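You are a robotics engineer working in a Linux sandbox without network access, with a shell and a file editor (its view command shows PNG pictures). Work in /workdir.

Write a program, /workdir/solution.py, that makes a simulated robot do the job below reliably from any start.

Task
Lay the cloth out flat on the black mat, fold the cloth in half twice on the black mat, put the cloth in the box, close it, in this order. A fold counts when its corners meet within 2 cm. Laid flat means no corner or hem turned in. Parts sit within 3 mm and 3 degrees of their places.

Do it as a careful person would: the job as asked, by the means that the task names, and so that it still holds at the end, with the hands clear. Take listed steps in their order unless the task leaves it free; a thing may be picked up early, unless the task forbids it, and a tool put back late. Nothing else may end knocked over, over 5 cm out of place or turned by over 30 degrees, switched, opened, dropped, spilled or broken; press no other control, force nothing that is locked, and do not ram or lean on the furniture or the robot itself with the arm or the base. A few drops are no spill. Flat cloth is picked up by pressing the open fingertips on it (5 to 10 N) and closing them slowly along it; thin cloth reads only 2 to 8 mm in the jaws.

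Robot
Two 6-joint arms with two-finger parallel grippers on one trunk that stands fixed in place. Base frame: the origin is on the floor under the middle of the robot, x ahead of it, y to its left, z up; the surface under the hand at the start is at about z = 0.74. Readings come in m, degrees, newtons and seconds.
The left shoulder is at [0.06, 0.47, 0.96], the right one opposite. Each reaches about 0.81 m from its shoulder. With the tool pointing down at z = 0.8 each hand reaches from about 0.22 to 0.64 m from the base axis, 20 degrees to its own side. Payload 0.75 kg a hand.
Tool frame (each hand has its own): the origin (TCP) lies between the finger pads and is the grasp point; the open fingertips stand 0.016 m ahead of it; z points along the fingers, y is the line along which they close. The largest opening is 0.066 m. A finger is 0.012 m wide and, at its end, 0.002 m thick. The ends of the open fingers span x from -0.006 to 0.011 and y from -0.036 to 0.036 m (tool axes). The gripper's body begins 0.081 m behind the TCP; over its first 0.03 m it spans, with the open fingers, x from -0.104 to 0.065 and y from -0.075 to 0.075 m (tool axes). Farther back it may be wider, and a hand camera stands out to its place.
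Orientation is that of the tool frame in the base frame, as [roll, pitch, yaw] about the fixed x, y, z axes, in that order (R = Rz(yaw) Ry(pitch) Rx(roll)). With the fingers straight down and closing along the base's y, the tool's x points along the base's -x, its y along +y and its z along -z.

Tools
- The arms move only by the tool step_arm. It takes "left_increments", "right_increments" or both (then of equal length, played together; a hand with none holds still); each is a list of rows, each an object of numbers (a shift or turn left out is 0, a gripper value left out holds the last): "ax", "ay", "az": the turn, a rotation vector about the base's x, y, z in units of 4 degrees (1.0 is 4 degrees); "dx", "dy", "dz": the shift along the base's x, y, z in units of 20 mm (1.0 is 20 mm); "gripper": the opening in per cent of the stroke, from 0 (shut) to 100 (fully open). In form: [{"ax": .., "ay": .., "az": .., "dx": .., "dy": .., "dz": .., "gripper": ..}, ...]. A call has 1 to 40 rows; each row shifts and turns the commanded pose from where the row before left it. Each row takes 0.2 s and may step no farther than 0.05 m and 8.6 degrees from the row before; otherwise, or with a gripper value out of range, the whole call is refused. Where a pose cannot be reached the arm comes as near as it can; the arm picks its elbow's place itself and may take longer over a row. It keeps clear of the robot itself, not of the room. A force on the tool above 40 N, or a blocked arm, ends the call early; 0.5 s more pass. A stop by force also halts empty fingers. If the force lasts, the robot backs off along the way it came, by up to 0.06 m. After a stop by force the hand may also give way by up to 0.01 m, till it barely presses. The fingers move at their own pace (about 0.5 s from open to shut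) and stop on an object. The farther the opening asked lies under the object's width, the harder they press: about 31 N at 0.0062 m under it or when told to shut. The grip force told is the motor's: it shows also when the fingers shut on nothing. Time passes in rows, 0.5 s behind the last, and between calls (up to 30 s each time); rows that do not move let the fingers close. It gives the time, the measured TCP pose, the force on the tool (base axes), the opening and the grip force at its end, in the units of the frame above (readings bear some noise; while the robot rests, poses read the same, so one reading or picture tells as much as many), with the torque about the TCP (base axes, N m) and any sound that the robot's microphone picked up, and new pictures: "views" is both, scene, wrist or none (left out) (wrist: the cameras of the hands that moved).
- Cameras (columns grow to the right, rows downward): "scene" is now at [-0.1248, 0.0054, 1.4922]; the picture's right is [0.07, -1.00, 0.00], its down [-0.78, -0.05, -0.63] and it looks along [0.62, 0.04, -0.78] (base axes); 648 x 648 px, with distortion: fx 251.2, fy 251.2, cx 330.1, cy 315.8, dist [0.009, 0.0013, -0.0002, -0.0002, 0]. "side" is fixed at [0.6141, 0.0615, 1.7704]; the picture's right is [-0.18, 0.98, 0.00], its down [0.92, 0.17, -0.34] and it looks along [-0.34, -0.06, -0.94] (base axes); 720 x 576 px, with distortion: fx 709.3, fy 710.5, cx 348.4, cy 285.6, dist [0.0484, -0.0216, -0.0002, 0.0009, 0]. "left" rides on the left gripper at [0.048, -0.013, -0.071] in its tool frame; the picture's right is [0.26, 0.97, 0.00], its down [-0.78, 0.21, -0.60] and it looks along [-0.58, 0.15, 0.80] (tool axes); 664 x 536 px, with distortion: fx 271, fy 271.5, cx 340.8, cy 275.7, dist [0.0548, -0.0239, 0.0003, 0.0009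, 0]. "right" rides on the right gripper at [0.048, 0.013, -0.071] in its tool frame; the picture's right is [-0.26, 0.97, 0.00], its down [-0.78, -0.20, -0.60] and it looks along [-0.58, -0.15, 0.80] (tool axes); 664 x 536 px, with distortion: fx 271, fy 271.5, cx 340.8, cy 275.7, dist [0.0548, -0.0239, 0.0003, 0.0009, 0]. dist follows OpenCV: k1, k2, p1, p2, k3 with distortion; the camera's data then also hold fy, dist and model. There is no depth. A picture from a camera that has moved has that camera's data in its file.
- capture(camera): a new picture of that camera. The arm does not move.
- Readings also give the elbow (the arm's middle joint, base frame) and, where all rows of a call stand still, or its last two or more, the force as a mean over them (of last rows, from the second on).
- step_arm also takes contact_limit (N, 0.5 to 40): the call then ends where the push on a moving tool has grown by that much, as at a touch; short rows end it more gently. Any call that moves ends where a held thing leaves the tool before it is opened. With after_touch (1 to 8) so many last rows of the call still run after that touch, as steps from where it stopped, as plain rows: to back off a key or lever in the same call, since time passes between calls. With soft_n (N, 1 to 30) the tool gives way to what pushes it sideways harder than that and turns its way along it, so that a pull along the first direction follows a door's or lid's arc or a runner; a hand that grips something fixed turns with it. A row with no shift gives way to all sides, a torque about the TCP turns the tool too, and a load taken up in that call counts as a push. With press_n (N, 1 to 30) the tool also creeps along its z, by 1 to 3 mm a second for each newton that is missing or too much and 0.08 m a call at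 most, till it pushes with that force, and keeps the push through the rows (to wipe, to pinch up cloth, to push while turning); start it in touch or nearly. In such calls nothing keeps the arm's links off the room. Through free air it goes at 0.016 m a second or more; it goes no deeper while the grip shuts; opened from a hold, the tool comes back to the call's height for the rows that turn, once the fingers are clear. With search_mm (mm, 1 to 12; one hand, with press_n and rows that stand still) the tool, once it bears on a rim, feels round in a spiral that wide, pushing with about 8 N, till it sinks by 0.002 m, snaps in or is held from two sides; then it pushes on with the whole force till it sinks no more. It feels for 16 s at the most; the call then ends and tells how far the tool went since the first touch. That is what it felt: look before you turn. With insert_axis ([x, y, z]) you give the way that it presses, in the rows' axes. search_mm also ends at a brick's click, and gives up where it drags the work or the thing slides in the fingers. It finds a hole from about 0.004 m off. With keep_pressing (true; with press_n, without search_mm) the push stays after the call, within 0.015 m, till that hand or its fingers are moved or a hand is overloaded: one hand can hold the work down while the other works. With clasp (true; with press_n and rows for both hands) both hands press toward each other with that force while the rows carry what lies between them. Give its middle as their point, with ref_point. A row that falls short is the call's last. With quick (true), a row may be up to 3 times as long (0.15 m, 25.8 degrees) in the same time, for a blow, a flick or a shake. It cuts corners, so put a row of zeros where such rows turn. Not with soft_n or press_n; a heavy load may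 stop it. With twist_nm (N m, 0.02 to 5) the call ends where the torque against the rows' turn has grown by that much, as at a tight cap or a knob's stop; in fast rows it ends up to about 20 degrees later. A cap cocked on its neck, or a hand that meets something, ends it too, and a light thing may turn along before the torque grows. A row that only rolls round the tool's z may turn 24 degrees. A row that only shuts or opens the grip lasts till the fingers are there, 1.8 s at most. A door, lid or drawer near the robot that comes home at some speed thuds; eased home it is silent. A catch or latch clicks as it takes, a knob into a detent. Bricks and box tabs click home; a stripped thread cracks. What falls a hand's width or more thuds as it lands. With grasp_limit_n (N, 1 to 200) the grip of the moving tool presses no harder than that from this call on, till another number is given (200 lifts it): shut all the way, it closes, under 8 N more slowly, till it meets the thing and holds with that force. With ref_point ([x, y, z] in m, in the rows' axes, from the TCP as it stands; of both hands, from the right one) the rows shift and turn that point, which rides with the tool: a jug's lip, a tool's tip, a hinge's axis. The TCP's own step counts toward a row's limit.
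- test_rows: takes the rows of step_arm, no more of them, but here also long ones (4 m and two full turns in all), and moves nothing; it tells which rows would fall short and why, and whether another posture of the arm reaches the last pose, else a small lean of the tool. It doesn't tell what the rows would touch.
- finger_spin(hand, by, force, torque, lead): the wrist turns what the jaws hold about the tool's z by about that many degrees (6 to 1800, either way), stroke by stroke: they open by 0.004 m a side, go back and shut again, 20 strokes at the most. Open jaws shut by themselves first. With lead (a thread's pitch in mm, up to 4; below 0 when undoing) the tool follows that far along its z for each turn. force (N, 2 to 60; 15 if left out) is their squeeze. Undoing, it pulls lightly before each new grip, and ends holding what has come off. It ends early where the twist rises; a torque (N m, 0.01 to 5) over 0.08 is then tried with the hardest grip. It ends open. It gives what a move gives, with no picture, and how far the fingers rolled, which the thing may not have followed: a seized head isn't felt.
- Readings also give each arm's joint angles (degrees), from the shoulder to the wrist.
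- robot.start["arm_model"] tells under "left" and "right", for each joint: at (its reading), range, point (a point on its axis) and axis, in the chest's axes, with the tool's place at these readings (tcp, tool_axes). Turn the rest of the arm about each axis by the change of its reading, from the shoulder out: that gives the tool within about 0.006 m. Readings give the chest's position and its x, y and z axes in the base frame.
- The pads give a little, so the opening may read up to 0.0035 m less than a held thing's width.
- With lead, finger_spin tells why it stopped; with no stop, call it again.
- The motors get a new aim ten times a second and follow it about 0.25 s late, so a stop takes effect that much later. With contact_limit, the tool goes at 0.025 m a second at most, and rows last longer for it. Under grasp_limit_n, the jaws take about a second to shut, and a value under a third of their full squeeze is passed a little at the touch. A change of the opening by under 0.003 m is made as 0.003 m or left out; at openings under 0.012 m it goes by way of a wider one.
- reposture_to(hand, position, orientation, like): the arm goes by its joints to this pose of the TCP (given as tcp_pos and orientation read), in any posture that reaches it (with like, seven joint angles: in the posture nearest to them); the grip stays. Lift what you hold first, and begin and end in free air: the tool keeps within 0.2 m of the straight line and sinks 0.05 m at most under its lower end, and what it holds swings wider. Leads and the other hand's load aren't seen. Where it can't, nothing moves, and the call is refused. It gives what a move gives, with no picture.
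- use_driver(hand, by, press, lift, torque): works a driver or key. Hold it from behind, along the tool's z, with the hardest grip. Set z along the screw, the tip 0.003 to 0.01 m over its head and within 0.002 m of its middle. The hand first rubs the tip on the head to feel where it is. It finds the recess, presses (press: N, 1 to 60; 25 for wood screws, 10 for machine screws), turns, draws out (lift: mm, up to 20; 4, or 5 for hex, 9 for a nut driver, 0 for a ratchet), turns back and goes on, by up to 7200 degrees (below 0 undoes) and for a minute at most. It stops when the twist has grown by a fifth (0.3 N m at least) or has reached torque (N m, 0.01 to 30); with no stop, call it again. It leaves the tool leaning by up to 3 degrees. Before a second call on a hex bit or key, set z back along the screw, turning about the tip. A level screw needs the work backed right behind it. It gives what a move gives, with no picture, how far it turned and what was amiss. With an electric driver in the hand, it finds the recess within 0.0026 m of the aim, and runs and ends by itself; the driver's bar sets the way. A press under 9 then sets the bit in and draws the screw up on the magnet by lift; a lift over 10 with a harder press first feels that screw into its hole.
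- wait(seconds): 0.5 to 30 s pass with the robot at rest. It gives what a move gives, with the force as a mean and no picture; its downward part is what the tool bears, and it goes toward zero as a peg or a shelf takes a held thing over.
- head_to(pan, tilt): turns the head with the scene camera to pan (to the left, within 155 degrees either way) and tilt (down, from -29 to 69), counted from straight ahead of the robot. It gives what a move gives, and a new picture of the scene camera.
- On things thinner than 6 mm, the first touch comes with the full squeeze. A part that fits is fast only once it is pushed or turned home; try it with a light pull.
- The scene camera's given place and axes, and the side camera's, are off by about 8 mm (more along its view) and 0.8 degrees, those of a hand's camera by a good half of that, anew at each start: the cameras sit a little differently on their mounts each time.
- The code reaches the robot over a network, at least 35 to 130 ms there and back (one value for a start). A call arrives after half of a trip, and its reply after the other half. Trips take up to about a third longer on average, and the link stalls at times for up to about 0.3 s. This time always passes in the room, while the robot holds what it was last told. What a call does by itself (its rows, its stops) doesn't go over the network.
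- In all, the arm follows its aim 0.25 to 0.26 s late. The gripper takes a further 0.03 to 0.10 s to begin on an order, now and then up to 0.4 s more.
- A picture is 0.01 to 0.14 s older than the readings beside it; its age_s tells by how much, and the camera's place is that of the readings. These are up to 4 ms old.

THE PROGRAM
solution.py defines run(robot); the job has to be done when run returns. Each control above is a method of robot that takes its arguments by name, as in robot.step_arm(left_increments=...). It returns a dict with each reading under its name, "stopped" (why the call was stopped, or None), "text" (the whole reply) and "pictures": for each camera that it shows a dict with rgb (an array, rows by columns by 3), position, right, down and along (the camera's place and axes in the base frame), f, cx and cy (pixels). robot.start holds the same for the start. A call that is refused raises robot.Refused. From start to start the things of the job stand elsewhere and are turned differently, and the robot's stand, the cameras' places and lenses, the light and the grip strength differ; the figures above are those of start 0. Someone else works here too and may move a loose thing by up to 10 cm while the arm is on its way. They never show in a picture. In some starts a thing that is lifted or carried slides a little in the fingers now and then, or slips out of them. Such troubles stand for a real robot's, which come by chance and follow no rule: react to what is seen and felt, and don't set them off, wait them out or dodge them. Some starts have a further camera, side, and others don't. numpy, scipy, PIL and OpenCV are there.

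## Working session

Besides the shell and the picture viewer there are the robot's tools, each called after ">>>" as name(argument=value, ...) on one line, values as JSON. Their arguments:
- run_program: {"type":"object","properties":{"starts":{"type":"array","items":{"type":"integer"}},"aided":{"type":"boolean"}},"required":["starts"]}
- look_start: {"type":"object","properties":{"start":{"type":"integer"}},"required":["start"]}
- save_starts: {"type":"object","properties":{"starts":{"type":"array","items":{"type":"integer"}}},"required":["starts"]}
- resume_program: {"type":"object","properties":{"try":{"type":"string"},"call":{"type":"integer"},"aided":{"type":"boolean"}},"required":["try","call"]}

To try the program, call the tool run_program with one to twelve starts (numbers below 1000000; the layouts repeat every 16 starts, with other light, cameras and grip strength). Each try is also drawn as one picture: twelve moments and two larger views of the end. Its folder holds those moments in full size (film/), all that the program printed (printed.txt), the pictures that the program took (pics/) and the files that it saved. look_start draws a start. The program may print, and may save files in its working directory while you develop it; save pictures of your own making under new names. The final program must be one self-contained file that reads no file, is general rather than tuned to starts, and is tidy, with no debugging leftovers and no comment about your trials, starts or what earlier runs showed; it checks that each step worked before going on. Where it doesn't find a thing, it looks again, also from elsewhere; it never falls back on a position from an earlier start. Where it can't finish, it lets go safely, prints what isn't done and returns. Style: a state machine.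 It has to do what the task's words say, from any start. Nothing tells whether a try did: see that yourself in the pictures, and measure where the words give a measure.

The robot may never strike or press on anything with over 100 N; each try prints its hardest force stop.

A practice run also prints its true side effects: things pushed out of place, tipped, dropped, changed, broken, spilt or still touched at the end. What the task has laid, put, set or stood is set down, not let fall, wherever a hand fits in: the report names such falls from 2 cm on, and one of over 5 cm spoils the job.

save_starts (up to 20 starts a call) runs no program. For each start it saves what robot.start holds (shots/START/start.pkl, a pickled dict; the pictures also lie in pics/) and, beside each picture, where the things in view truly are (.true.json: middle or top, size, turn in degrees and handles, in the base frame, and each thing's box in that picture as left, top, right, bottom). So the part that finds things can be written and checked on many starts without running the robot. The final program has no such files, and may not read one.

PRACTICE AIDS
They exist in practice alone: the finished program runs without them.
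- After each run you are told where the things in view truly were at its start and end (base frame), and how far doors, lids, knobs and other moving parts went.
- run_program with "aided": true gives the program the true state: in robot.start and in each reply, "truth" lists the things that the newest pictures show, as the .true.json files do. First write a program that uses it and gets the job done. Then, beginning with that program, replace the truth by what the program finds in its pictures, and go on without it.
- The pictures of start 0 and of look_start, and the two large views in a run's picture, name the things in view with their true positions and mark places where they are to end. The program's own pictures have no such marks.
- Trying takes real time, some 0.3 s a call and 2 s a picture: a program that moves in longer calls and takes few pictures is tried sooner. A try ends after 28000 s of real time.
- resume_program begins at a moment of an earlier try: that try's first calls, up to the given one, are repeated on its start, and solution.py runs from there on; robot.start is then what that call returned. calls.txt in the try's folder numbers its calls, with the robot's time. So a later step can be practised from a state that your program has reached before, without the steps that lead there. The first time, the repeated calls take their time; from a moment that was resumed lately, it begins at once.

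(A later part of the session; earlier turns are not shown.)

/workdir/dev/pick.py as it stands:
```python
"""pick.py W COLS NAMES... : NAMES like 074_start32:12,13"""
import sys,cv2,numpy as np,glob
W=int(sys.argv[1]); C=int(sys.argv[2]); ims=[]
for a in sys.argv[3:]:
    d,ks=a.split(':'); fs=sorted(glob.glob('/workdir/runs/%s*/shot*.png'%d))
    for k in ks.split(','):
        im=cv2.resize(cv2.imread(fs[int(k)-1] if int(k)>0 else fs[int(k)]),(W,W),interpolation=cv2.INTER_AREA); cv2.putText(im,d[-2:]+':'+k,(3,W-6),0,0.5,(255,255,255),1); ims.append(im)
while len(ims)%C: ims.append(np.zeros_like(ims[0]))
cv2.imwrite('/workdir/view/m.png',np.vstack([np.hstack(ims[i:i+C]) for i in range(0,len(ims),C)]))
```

View /workdir/view/m.png

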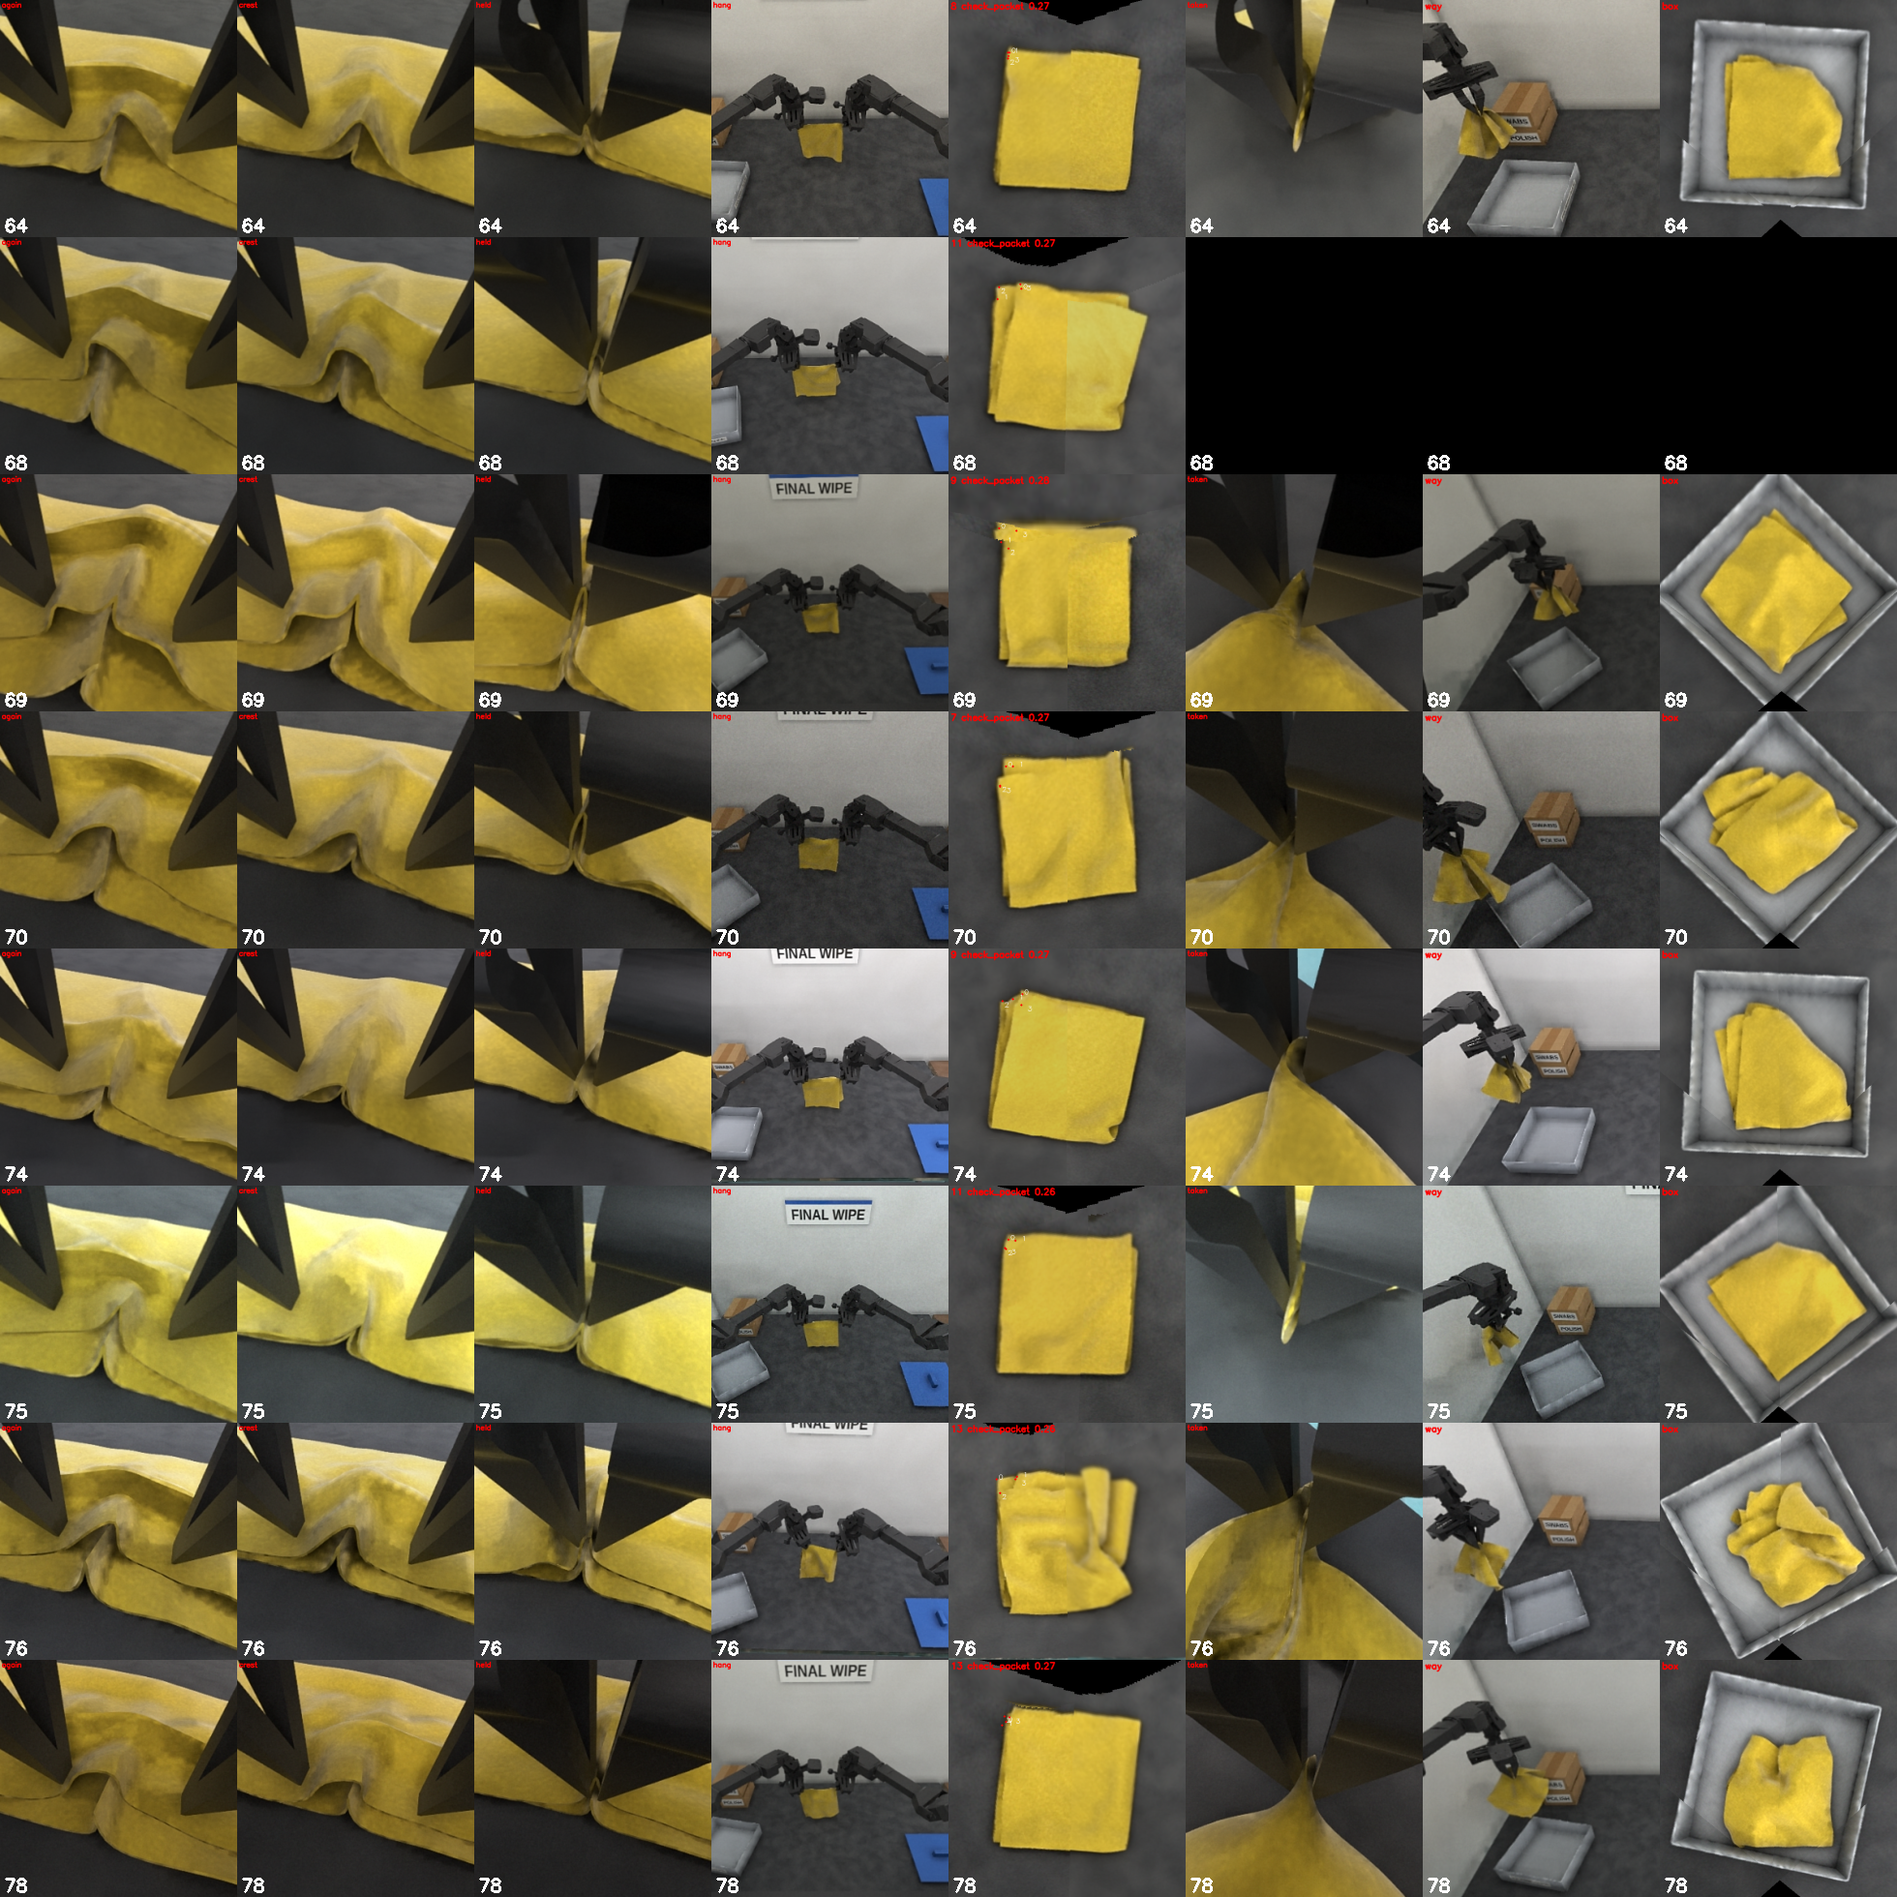

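```bash
cd /workdir && cat /tmp/cal3.txt | cut -c1-200; grep -h CREST runs/085_start{64,68,69,70,74,75,76,78}/log.txt | tr '\n' ' '; echo; grep -h "STOP" runs/085*/log.txt | grep -v "left the tool" | cut -c1-200; for s in 68 76 78; do grep -B1 -E "short by" runs/085_start$s/trace.txt | cut -c1-200; done; echo 66; grep -E "TRUTH (look.*check_strip|hang|laid)|LANDED|CORNERS" runs/085_start66/log.txt | sed -E 's/ t=[0-9]+ open//; s/array//g; s/0\.//g' | cut -c1-200 | tail -16; echo 79; grep -E "CORNERS ironed|UNEVEN" runs/085_start79/log.txt | grep CORN | cut -c1-200
```

```text
64 11111111111111111111 {'box': array([0.1, 1. ]), 'lid': array([ 0.3, -0.4])} [array([ 0.2, -0.3,  0.3, -0.6,  0.7,  1.1]), array([-0.1,  0.8, -0.9,  0.2,  1.3, -1.5])] [11111111111111111111]
65 11111111111111111111 {'box': array([-0.3,  0.1]), 'lid': array([-1.6, -1.6])} [array([ 0.6, -1. ,  0.6, -2.3,  0.8, -4.9]), array([ 0.2,  0.1,  0.2, -0.7,  1.9, -3.3])] [11111111111111111111]
66 11111111111111111111 {'box': array([2.2, 1.4]), 'lid': array([0.1, 0.3])} [array([-0. , -0.4, -0.4, -0.4,  0.6, -3.9]), array([-1.2, -0. , -0.4,  3.3,  1.5, -0.9])] [11111111111111111111]
67 11111111111111111111 {'box': array([-1.8,  4. ]), 'lid': array([2.8, 2.4])} [array([ 0.6, -0.1, -0.3, -0.5,  2.3, -3.9]), array([-0.2,  0.1, -0.2,  1.7, -1.4,  3.2])] [11111111110111111111]
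68 11111111111111111111 {'box': array([-6.5,  6.4]), 'lid': array([3. , 4.9])} [array([ 0.6, -0.1,  0.3,  0.5,  1.6, -2.7]), array([ 0.6, -0.3, -0.2,  0.8, -0.4,  2.9])] [11111111111111111111]
69 11111111111111111111 {'box': array([ 3.8, -3.1]), 'lid': array([ 1.8, -3.4])} [array([-0.5,  0.1, -0.3,  1. , -1.4,  2.7]), array([ 0.5,  0.7, -0.4, -2.6, -0.4,  0.8])] [11111111111111111111]
70 11111111111111111111 {'box': array([1.7, 3. ]), 'lid': array([6.3, 2.6])} [array([ 0.5, -0.3, -0.2, -0. ,  1.3,  1.1]), array([ 0.4,  0.2, -0.4,  0.5, -2.1,  1.9])] [11111111111111111111]
74 11111111111111111111 {'box': array([-6.4,  4.9]), 'lid': array([-1.5,  4.4])} [array([ 0.1,  0.4, -0.3,  1.5,  0.4,  0.6]), array([-0.5,  0.1, -0.4,  3.1, -0.5, -0.1])] [11111111111111111111]
75 11111111111111111111 {'box': array([ 2.8, -1.2]), 'lid': array([ 6., -3.])} [array([ 0.1, -0.4, -0.6,  0. ,  0.7,  4. ]), array([ 0.8,  0.8, -0.7, -1.9, -2.2, -0.9])] [11111111111111111111]
76 11111111111111111111 {'box': array([ 0.9, -1.2]), 'lid': array([-0.4, -0.7])} [array([-0.2, -0. , -0.4,  0.4, -0.6,  0.3]), array([-0.9,  0.1, -0.1,  2.4, -0.2,  1.6])] [11111111111111111111]
78 11111111111111111111 {'box': array([ 6.9, -3.3]), 'lid': array([ 0.9, -4. ])} [array([ 0.1, -0.8, -0.2, -2. , -2.8, -1.9]), array([-0.6,  0.2, -0.5,  0.4,  0.9,  1.7])] [11111111111111111111]
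79 11111111111111111111 {'box': array([-0.2,  5. ]), 'lid': array([6.9, 2.9])} [array([-0.4, -0.4,  0.5,  2.5,  1. , -3.4]), array([ 0.5,  0.4, -1. ,  0.3, -0.4, -0.4])] [11111111111111111111]
48 11111111111111111111 {'box': array([-0.7,  0.7]), 'lid': array([-1.7, -0.8])} [array([-0.1, -0.2,  0.2, -0.3,  0.8,  0.7]), array([-0.1,  0.5, -0.2,  0.3,  0.8, -1.4])] [11110111011101000111]
50 11111111111111111111 {'box': array([-2. ,  4.5]), 'lid': array([0.4, 2.3])} [array([ 0.3, -0.5, -0.1, -0.3,  0.5, -4.1]), array([-0.7, -0.2, -0.2,  3.3,  1.3, -0.6])] [11110111010101101111]
  CREST [ 0.3345 -0.0492  0.7519]   CREST [ 0.3321 -0.0491  0.752 ]   CREST [ 0.3359 -0.0528  0.7521]   CREST [ 0.333  -0.0483  0.7477]   CREST [ 0.3361 -0.0477  0.749 ]   CREST [ 0.3266 -0.0534  0.752 ]   CREST [ 0.334  -0.0527  0.7478]   CREST [ 0.3311 -0.0504  0.7485] 
   STOP t=273 row 2 (row 2: the arm would meet the robot's body; short by 0.006 m and 1.0 degrees)
   STOP t=8 stopped in row 15 (left hand): the arm was blocked (upper arm on something outside); the commanded pose is now the measured one
   STOP t=347 row 12 (row 12: joint 6 at its end (1 is at the shoulder); short by 0.003 m and 3.0 degrees)
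   STOP t=350 stopped in row 4 (right hand): the force on the tool changed by as much as was asked; the commanded pose now lies on the row's line, as far along as t
   STOP t=353 row 1 (row 1: joint 6 at its end (1 is at the shoulder); short by 0.021 m and 1.0 degrees)
   STOP t=769 row 2 (row 2: the arm would meet the other arm; short by 0.004 m and 3.0 degrees)
   STOP t=772 row 1 (row 1: the arm would meet the other arm; short by 0.024 m and 2.0 degrees)
   STOP t=336 row 1 (row 1: joint 6 at its end (1 is at the shoulder); short by 0.01 m and 5.0 degrees)
   STOP t=338 stopped in row 1 (right hand): the force on the tool changed by as much as was asked; the commanded pose now lies on the row's line, as far along as t
   STOP t=346 row 1 (row 1: joint 6 at its end (1 is at the shoulder); short by 0.011 m and 1.0 degrees)
271.0 20 swing<views_from<cloth<look<spread l [ 0.281 -0.127  1.015] o0.0000 f[-3.  8. -3.] r [ 0.168 -0.489  0.994] o0.0000 f[ 0. -3.  2.] 
272.6 5 swing<views_from<cloth<look<spread l [ 0.325 -0.13   1.015] o0.0000 f[-5.  9. -3.] r [ 0.182 -0.514  0.958] o0.0000 f[-1.  1.  4.] row 2 (row 2: the arm would meet the robot's body; short by 0
343.1 2 follow<go<stretch<lay<step<spread l [0.468 0.123 1.068] o0.0030 f[ 6. -8.  1.] r [ 0.464 -0.128  1.072] o0.0023 f[10. 12.  5.] 
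347.4 40 follow<keep_going<carry<lay<step<spread l [0.561 0.118 1.065] o0.0030 f[-6.  3. -1.] r [ 0.564 -0.127  1.071] o0.0023 f[-4. -4. -1.] row 12 (row 12: joint 6 at its end (1 is at the shoulder);
--
351.9 4 open<let_go<attempt<make_safe l [0.568 0.117 1.017] o0.0403 f[-4.  1. -2.] 
352.7 6 follow<keep_going<lift_off<let_go<attempt<make_safe l [0.568 0.118 1.023] o0.0403 f[ 1. -2. -2.] row 1 (row 1: joint 6 at its end (1 is at the shoulder); short by 0.021 m and 1.0 degrees)
--
765.8 3 follow<keep_going<gather<pinch<take_fold<twice r [ 0.466 -0.048  0.757] o0.0019 f[ 2.  4. -4.] 
768.6 39 follow<keep_going<carry<lay<twice<fold_twice l [ 0.338 -0.054  0.761] o0.0057 f[ 0.  2. -4.] r [ 0.466 -0.052  0.765] o0.0019 f[-10.  -9.   0.] row 2 (row 2: the arm would meet the other arm;
772.4 40 follow<keep_going<carry<lay<twice<fold_twice l [ 0.34  -0.057  0.77 ] o0.0057 f[ 3. -9. -4.] r [ 0.466 -0.052  0.767] o0.0019 f[-9. -9.  1.] row 1 (row 1: the arm would meet the other arm; sh
334.1 2 follow<go<stretch<lay<step<spread l [0.461 0.124 1.063] o0.0032 f[  4. -10.  -2.] r [ 0.469 -0.13   1.075] o0.0031 f[ 9. 13.  4.] 
336.5 37 follow<keep_going<carry<lay<step<spread l [0.463 0.124 1.065] o0.0032 f[-3. -2. -0.] r [ 0.478 -0.128  1.073] o0.0031 f[-8. -1. -5.] row 1 (row 1: joint 6 at its end (1 is at the shoulder); s
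--
345.0 4 open<let_go<attempt<make_safe l [0.466 0.124 1.055] o0.0403 f[ 0. -1. -1.] 
345.9 6 follow<keep_going<lift_off<let_go<attempt<make_safe l [0.464 0.127 1.062] o0.0403 f[ 2. -0. -1.] row 1 (row 1: joint 6 at its end (1 is at the shoulder); short by 0.011 m and 1.0 degrees)
66
CORNERS laid k0=c1 in1 lat0 z4 b2 | k1=c2 in-9 lat-1 z9 b3 | k2=c3 in14 lat4 z14 b10 | k3=c0 in8 lat-4 z1 b7
CORNERS ironed k0=c1 in1 lat-1 z4 b1 | k1=c2 in-11 lat0 z6 b7 | k2=c3 in6 lat4 z9 b2 | k3=c0 in8 lat-2 z1 b7
  LANDED {'left': ([1.2, 4, 3.2]), 'right': ([1, 5, 4.2])}
TRUTH hang [0023, 0023] 12 top 938 sides [313, 15, 315, 37] max 326 [[215, 098, 782], [207, 111, 782], [216, -203, 762], [226, -214, 796]]
TRUTH laid [0023, 0025] [([-01,    , -1.  ]), ([ ,  , -1.])] 52 top 765 sides [315, 17, 317, 43] max 332 [[314, 094, 741], [314, 111, 744], [3, -206, 743], [341, -22, 746]]
TRUTH look 9 check_strip 53 top 757 sides [316, 16, 316, 45] max 332 [[315, 095, 741], [314, 111, 744], [299, -205, 743], [341, -22, 746]]
  LANDED {'left': ([ 1.4, -1.2,  3.2]), 'right': ([8, 1.9, 3.6])}
CORNERS laid k0=c1 in20 lat2 z9 b20 | k1=c2 in-17 lat28 z8 b0 | k2=c3 in8 lat4 z12 b4 | k3=c0 in9 lat-1 z3 b6
  LANDED {'left': ([ 1.8, -3,  4. ]), 'right': ([1.5, 4, 4.8])}
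CORNERS laid k0=c1 in19 lat0 z11 b17 | k1=c2 in-1 lat1 z1 b4 | k2=c3 in18 lat4 z19 b10 | k3=c0 in3 lat19 z5 b7
CORNERS ironed k0=c1 in13 lat0 z7 b13 | k1=c2 in-0 lat1 z1 b4 | k2=c3 in12 lat4 z14 b7 | k3=c0 in1 lat15 z2 b5
  LANDED {'left': ([1.8, 1, 3.4]), 'right': ([1. , 4, 4.3])}
TRUTH hang [0023, 0023] 1 top 934 sides [306, 47, 311, 21] max 327 [[219, 091, 763], [198, 11, 8], [208, -2, 778], [222, -215, 778]]
TRUTH laid [0023, 0023] [([-01, -  , -1.  ]), ([-,  , -1.])] 52 top 763 sides [314, 39, 312, 18] max 330 [[299, 092, 741], [333, 109, 749], [317, -203, 746], [319, -221, 743]]
TRUTH look 14 check_strip 53 top 756 sides [314, 39, 312, 18] max 330 [[299, 092, 741], [333, 109, 749], [317, -203, 746], [319, -221, 743]]
  LANDED {'left': ([ 8, -5,  3.5]), 'right': ([2.1, 1.3, 4.1])}
79
CORNERS ironed k0=c1 in37 lat-10 z1 b20 | k1=c2 in-3 lat4 z3 b2 | k2=c3 in3 lat10 z2 b6 | k3=c0 in9 lat7 z1 b8
CORNERS ironed k0=c1 in38 lat-11 z1 b20 | k1=c2 in0 lat3 z1 b6 | k2=c3 in3 lat6 z7 b2 | k3=c0 in7 lat9 z1 b5
CORNERS ironed k0=c1 in37 lat-8 z1 b20 | k1=c2 in4 lat4 z1 b8 | k2=c3 in7 lat8 z3 b8 | k3=c0 in5 lat9 z1 b5
CORNERS ironed k0=c1 in30 lat-11 z1 b20 | k1=c2 in4 lat1 z1 b9 | k2=c3 in4 lat5 z12 b2 | k3=c0 in3 lat10 z1 b2
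CORNERS ironed k0=c1 in24 lat-10 z1 b18 | k1=c2 in-0 lat0 z1 b5 | k2=c3 in5 lat4 z10 b3 | k3=c0 in7 lat8 z1 b6
```

```bash
cd /workdir && cat -n runs/085_start79/shots.txt | tr '\n\t' '  ' | tr -s ' '; echo; cat -n runs/085_start66/shots.txt | tr '\n\t' '  ' | tr -s ' '; python3 dev/pick.py 320 6 085_start79:6,7,10,11,14,15 085_start66:13,14,15,16,21,22,23,24,25,26 085_start78:1,2,3,4,5,6,7,8
```

```text
 1 look spread 2 look spread 3 look spread 4 look spread 5 corners 6 look spread 7 corners 8 look spread 9 corners 10 look spread 11 corners 12 look spread 13 corners 14 look spread 15 corners 16 look spread 17 corners 18 look spread 19 corners 20 look spread 21 corners 22 look spread 23 corners 
 1 look spread 2 look spread 3 look spread 4 corners 5 look spread 6 corners 7 look spread 8 corners 9 look spread 10 corners 11 look spread 12 corners 13 look spread 14 corners 15 hang 16 look check_strip 17 look spread 18 look spread 19 corners 20 look spread 21 corners 22 look spread 23 corners 24 hang 25 look check_strip 26 look spread 
```

View /workdir/view/m.png

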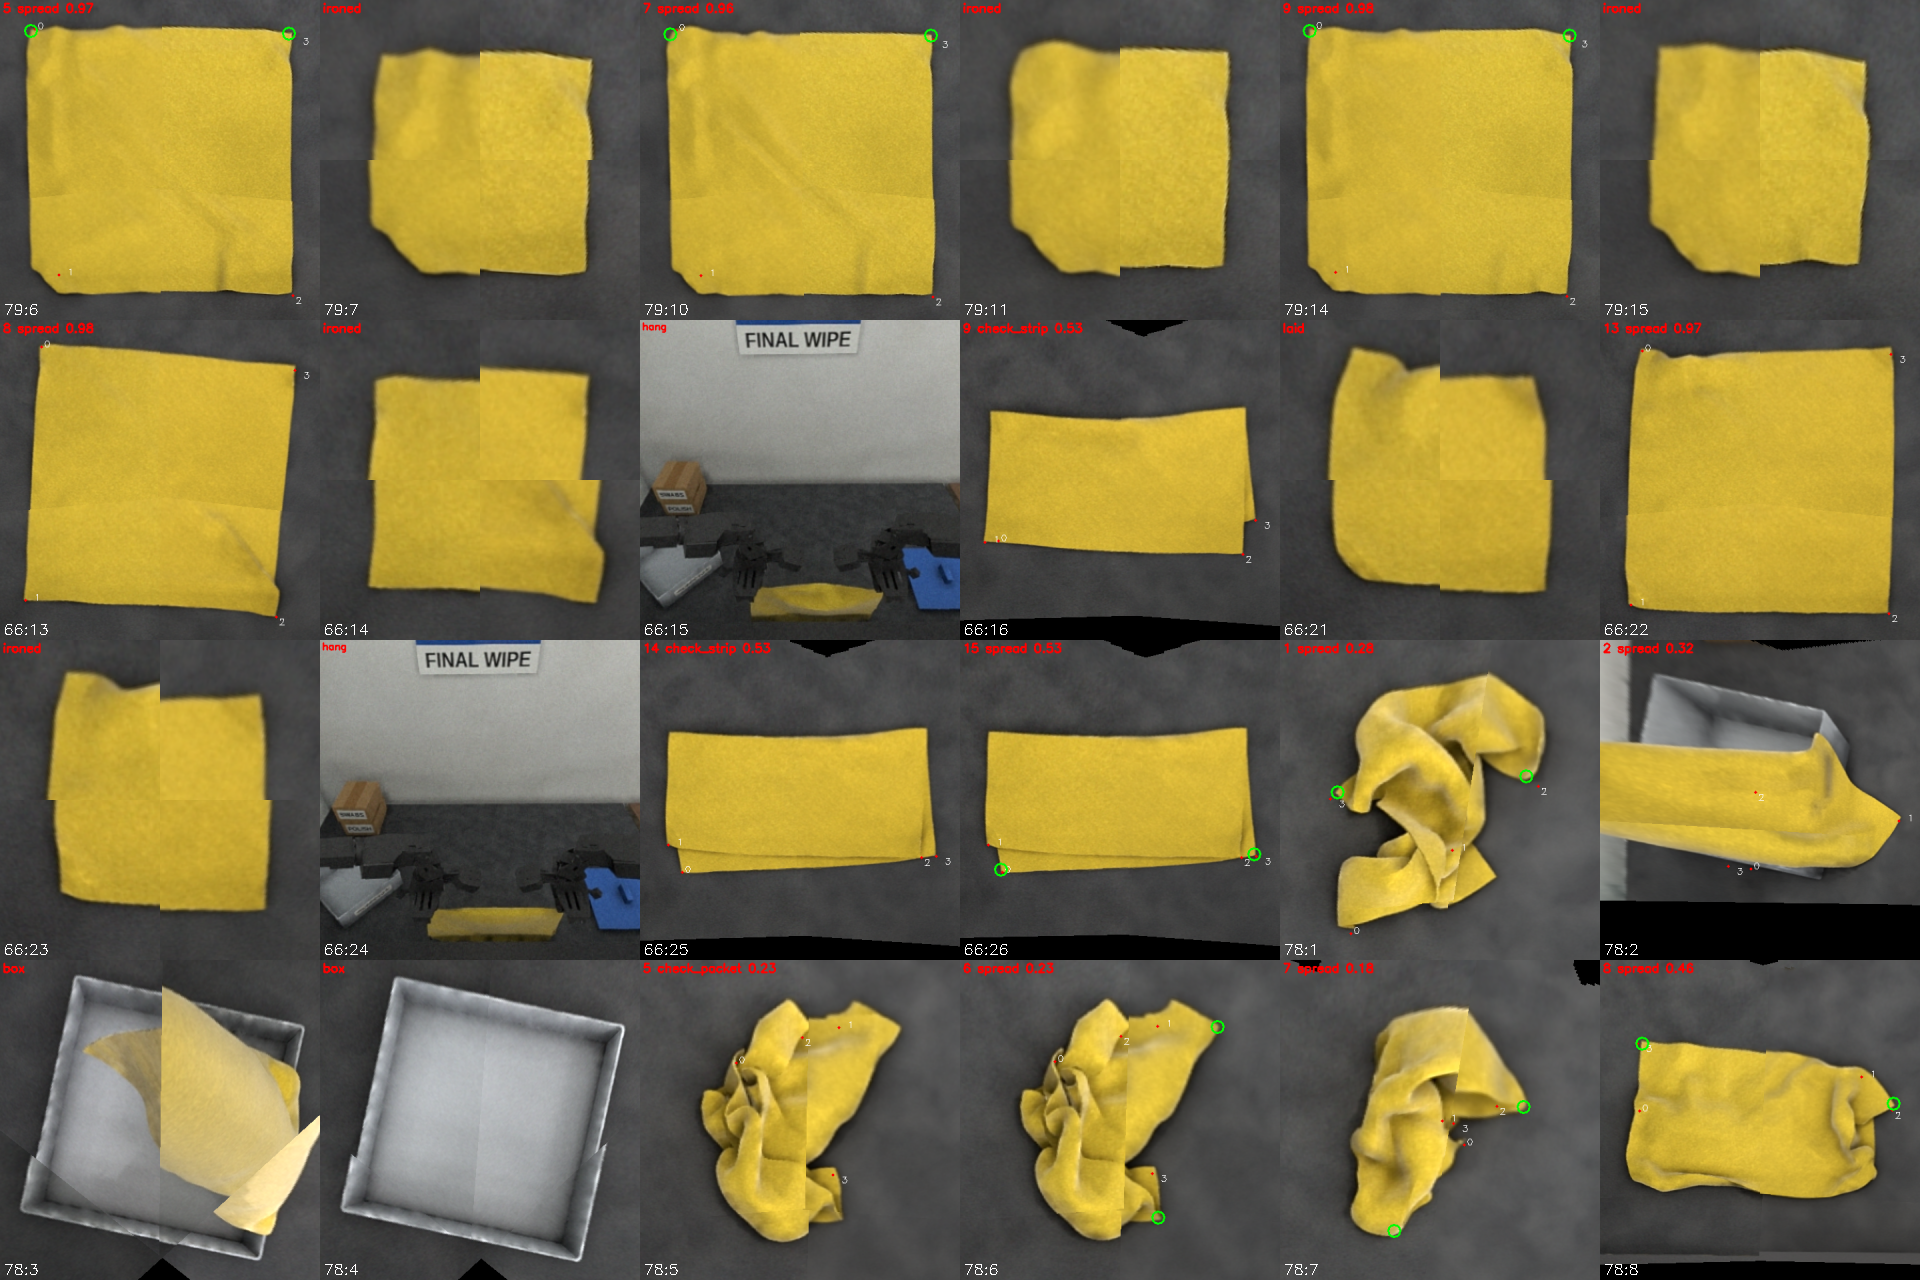

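```bash
cd /workdir; wc -l src/*.py; cat src/i_job.py
```

```text
    94 src/a_head.py
   352 src/b_arm.py
   223 src/c_rigid.py
   145 src/d_room.py
   310 src/e_sight.py
   221 src/f_hands.py
   139 src/g_box.py
   124 src/g_spread.py
   219 src/h_fold.py
   206 src/i_job.py
     4 src/z_run.py
  2037 total


# ---------------------------------------------------------------- the job

class Job:
    """The state machine. Each state looks at what there is, does one step if need be, and names the next state."""
    LID_ASIDE, BOX_ASIDE = np.array([0.36, -0.47]), np.array([0.41, 0.39])
    HAND_OVER = np.array([0.305, -0.06])      # where both hands reach the lid
    STEPS = ("lay the cloth out flat", "fold it once", "fold it a second time", "put it in the box", "close the box")
    STATES = {                # state: steps done when it begins, visits allowed, state after trouble
        "survey": (0, 3, "survey"),
        "clear": (0, 16, "clear"),
        "spread": (0, 40, "spread"),
        "iron": (0, 16, "spread"),
        "fold_once": (1, 8, "spread"),
        "check_strip": (1, 24, "check_strip"),
        "fold_twice": (2, 8, "check_packet"),
        "check_packet": (2, 16, "check_packet"),
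        "stow": (3, 6, "check_stowed"),
        "check_stowed": (3, 10, "check_stowed"),
        "return_box": (4, 6, "return_box"),
        "fetch_lid": (4, 14, "fetch_lid"),
        "close": (4, 6, "check_closed"),
        "check_closed": (4, 9, "check_closed"),
    }

    def __init__(self, robot):
        self.rig = Rig(robot)
        self.room = Room(self.rig)
        self.eyes = Eyes(self.rig, self.room)
        self.hands = Hands(self.rig, self.room)
        self.mover = Mover(self.rig, self.room, self.eyes)
        self.spreader = Spreader(self.rig, self.room, self.eyes, self.hands)
        self.folder = Folder(self.rig, self.room, self.hands)
        self.visits = dict.fromkeys(self.STATES, 0)
        self.home = None          # where the box stood before it was slid aside
        self.outline = self.square = None
        self.ironed = False

    def run(self, state="survey"):
        while state != "done":
            done, allowed, fallback = self.STATES[state]
            self.visits[state] += 1
            JOB.enter(self, state)  #dev
            if self.visits[state] > allowed:
                self.make_safe()
                print("Gave up at '%s'. Not done: %s." % (state, ", ".join(self.STEPS[done:])))
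                return
            try:
                state = getattr(self, state)()
            except (Trouble, self.rig.robot.Refused) as trouble:
                print("Trouble at '%s': %s" % (state, trouble))
                log('TROUBLE', state, trouble)  #dev
                self.make_safe()
                state = fallback
        self.rig.park()
        print("The cloth lies folded in the box, and the box is closed.")

    def make_safe(self):
        """Sets down what the hands hold, lets go and takes them out of the way."""
        def attempt(action, *arguments):
            try:
                action(*arguments)
            except (Trouble, self.rig.robot.Refused):
                return False
            return True

        for arm in self.rig.arms.values():
            arm.rebase()
        holding = [side for side in SIDES if self.hands.holds(side)]
        if holding:
            attempt(self.hands.set_down, holding)
        for side in SIDES:
            if side in holding or self.hands.tip(side)[2] < TABLE + 0.12:
                attempt(self.hands.let_go, [side])
        for side in SIDES:
            if not attempt(self.rig.park, [side]):
                attempt(self.rig.unlock, side)

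    def look(self):
        self.outline = self.eyes.cloth()
        self.square = Square(self.outline)
        return self.square

    def in_the_way(self):
        """The lid or the box if it stands where the cloth is to be spread, else None."""
        places = self.room.places
        if square(places["lid"], BOX_HALF)[:, 1].max() > -0.30:
            return "lid"
        return "box" if square(places["box"], BOX_HALF)[:, 1].min() < 0.225 else None

    def patience(self, state, after):
        """Limits are set well inside the task's, and widen towards them once a state has been visited so often."""
        return min(1.5, 1.0 + 0.5 * max(0, self.visits[state] - after) / (2 * after))

    def survey(self):
        self.eyes.survey()
        return "clear"

    def clear(self):
        self.eyes.glance()
        thing = self.in_the_way()
        if thing == "lid":
            self.mover.move_lid("right", [np.r_[self.LID_ASIDE, 90.0 * k] for k in range(4)])
        elif thing == "box":
            stood = self.mover.slide_box(self.BOX_ASIDE)
            self.home = stood if self.home is None else self.home
        return "clear" if thing else "spread"

    def spread(self):
        square, ironed = self.look(), self.ironed
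        log('UNEVEN %.2f' % square.unevenness()); square.share > 0.85 and corner_report(self.outline, square, 'ironed' if ironed else 'laid')  #dev
        if self.in_the_way():
            return "clear"
        if self.room.floor_gaps(self.outline.middle, without=("lid",))[0] < 0.0:
            return "check_stowed"
        if square.lies_open() and not ironed:
            return "iron"
        self.ironed = False
        if square.unevenness() < self.patience("iron", 3):
            return "fold_once"
        if square.lies_open() and square.blunt.max() > 0.013:
            self.spreader.turn_over(self.outline, square)
        else:
            self.spreader.step(self.outline)
        return "spread"

    def iron(self):
        self.ironed = True
        self.spreader.smooth(self.square, range(4))
        return "spread"

    def fold_once(self):
        self.folder.once(self.square)
        return "check_strip"

    def check_strip(self):
        square = self.look()
        log('STRIP %.0f' % (1000 * square.strip_error()))  #dev
        if square.strip_error() < 0.016 * self.patience("fold_once", 1):
            return "fold_twice"
        self.spreader.held = list(square.corners[2:])
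        return "spread"

    def fold_twice(self):
        self.folder.twice(self.outline, self.square)
        return "check_packet"

    def check_packet(self):
        square = self.look()
        error = square.packet_error()
        log('PACKET %.0f' % (1000 * error))  #dev
        if error > 0.045:
            self.spreader.held = []
            return "check_strip" if square.share > 0.45 else "spread"
        self.folder.layers_at(square, 3)
        JOB.truth('felt')  #dev
        return "stow"

    def stow(self):
        self.eyes.find("box", "left")
        return "check_stowed" if self.folder.stow(self.square) else "check_packet"

    def check_stowed(self):
        self.eyes.glance()
        spots, over_rim = self.eyes.contents()
        log('CONTENTS', len(spots) * 9e-6, over_rim)  #dev
        if len(spots) < 50:
            return "check_packet"
        if over_rim < 0.0002 and self.visits["stow"]:
            return "return_box"
        self.folder.retrieve(spots)
        return "check_stowed"

    def return_box(self):
        self.eyes.glance()
        if self.home is None or norm(self.room.places["box"][:2] - self.home[:2]) < 0.036:
            return "fetch_lid"
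        self.mover.slide_box(self.home[:2], short=0.022)
        return "return_box"

    def fetch_lid(self):
        self.eyes.glance()
        lid = self.room.places["lid"]
        if norm(lid[:2] - self.rig.arms["left"].shoulder[:2]) < norm(self.HAND_OVER - self.rig.arms["left"].shoulder[:2]) + 0.015:
            return "close"
        self.mover.move_lid("right", self.hand_over_places())
        return "fetch_lid"

    def hand_over_places(self):
        return [np.r_[self.HAND_OVER, yaw] for yaw in (90.0, -90.0)]

    def close(self):
        self.mover.close_box()
        return "check_closed"

    def check_closed(self):
        if not self.eyes.lid_on_box():
            return "fetch_lid"
        lid, box = self.eyes.find("lid", "left", TABLE + SEAT), self.room.places["box"]
        proud = self.eyes.excess["lid"] - self.eyes.excess["box"]
        log('CLOSED?', (lid - box) * [1000, 1000, 1], proud * 1000, JOB.get('box lid'), JOB.get('cloth box'))  #dev
        if proud < 0.003 and norm(lid[:2] - box[:2]) < 0.008 and abs(wrap(lid[2] - box[2], 90.0)) < 3.0:
            return "done"
        self.mover.move_lid("left", self.hand_over_places(), TABLE + SEAT)
        return "check_closed"
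```

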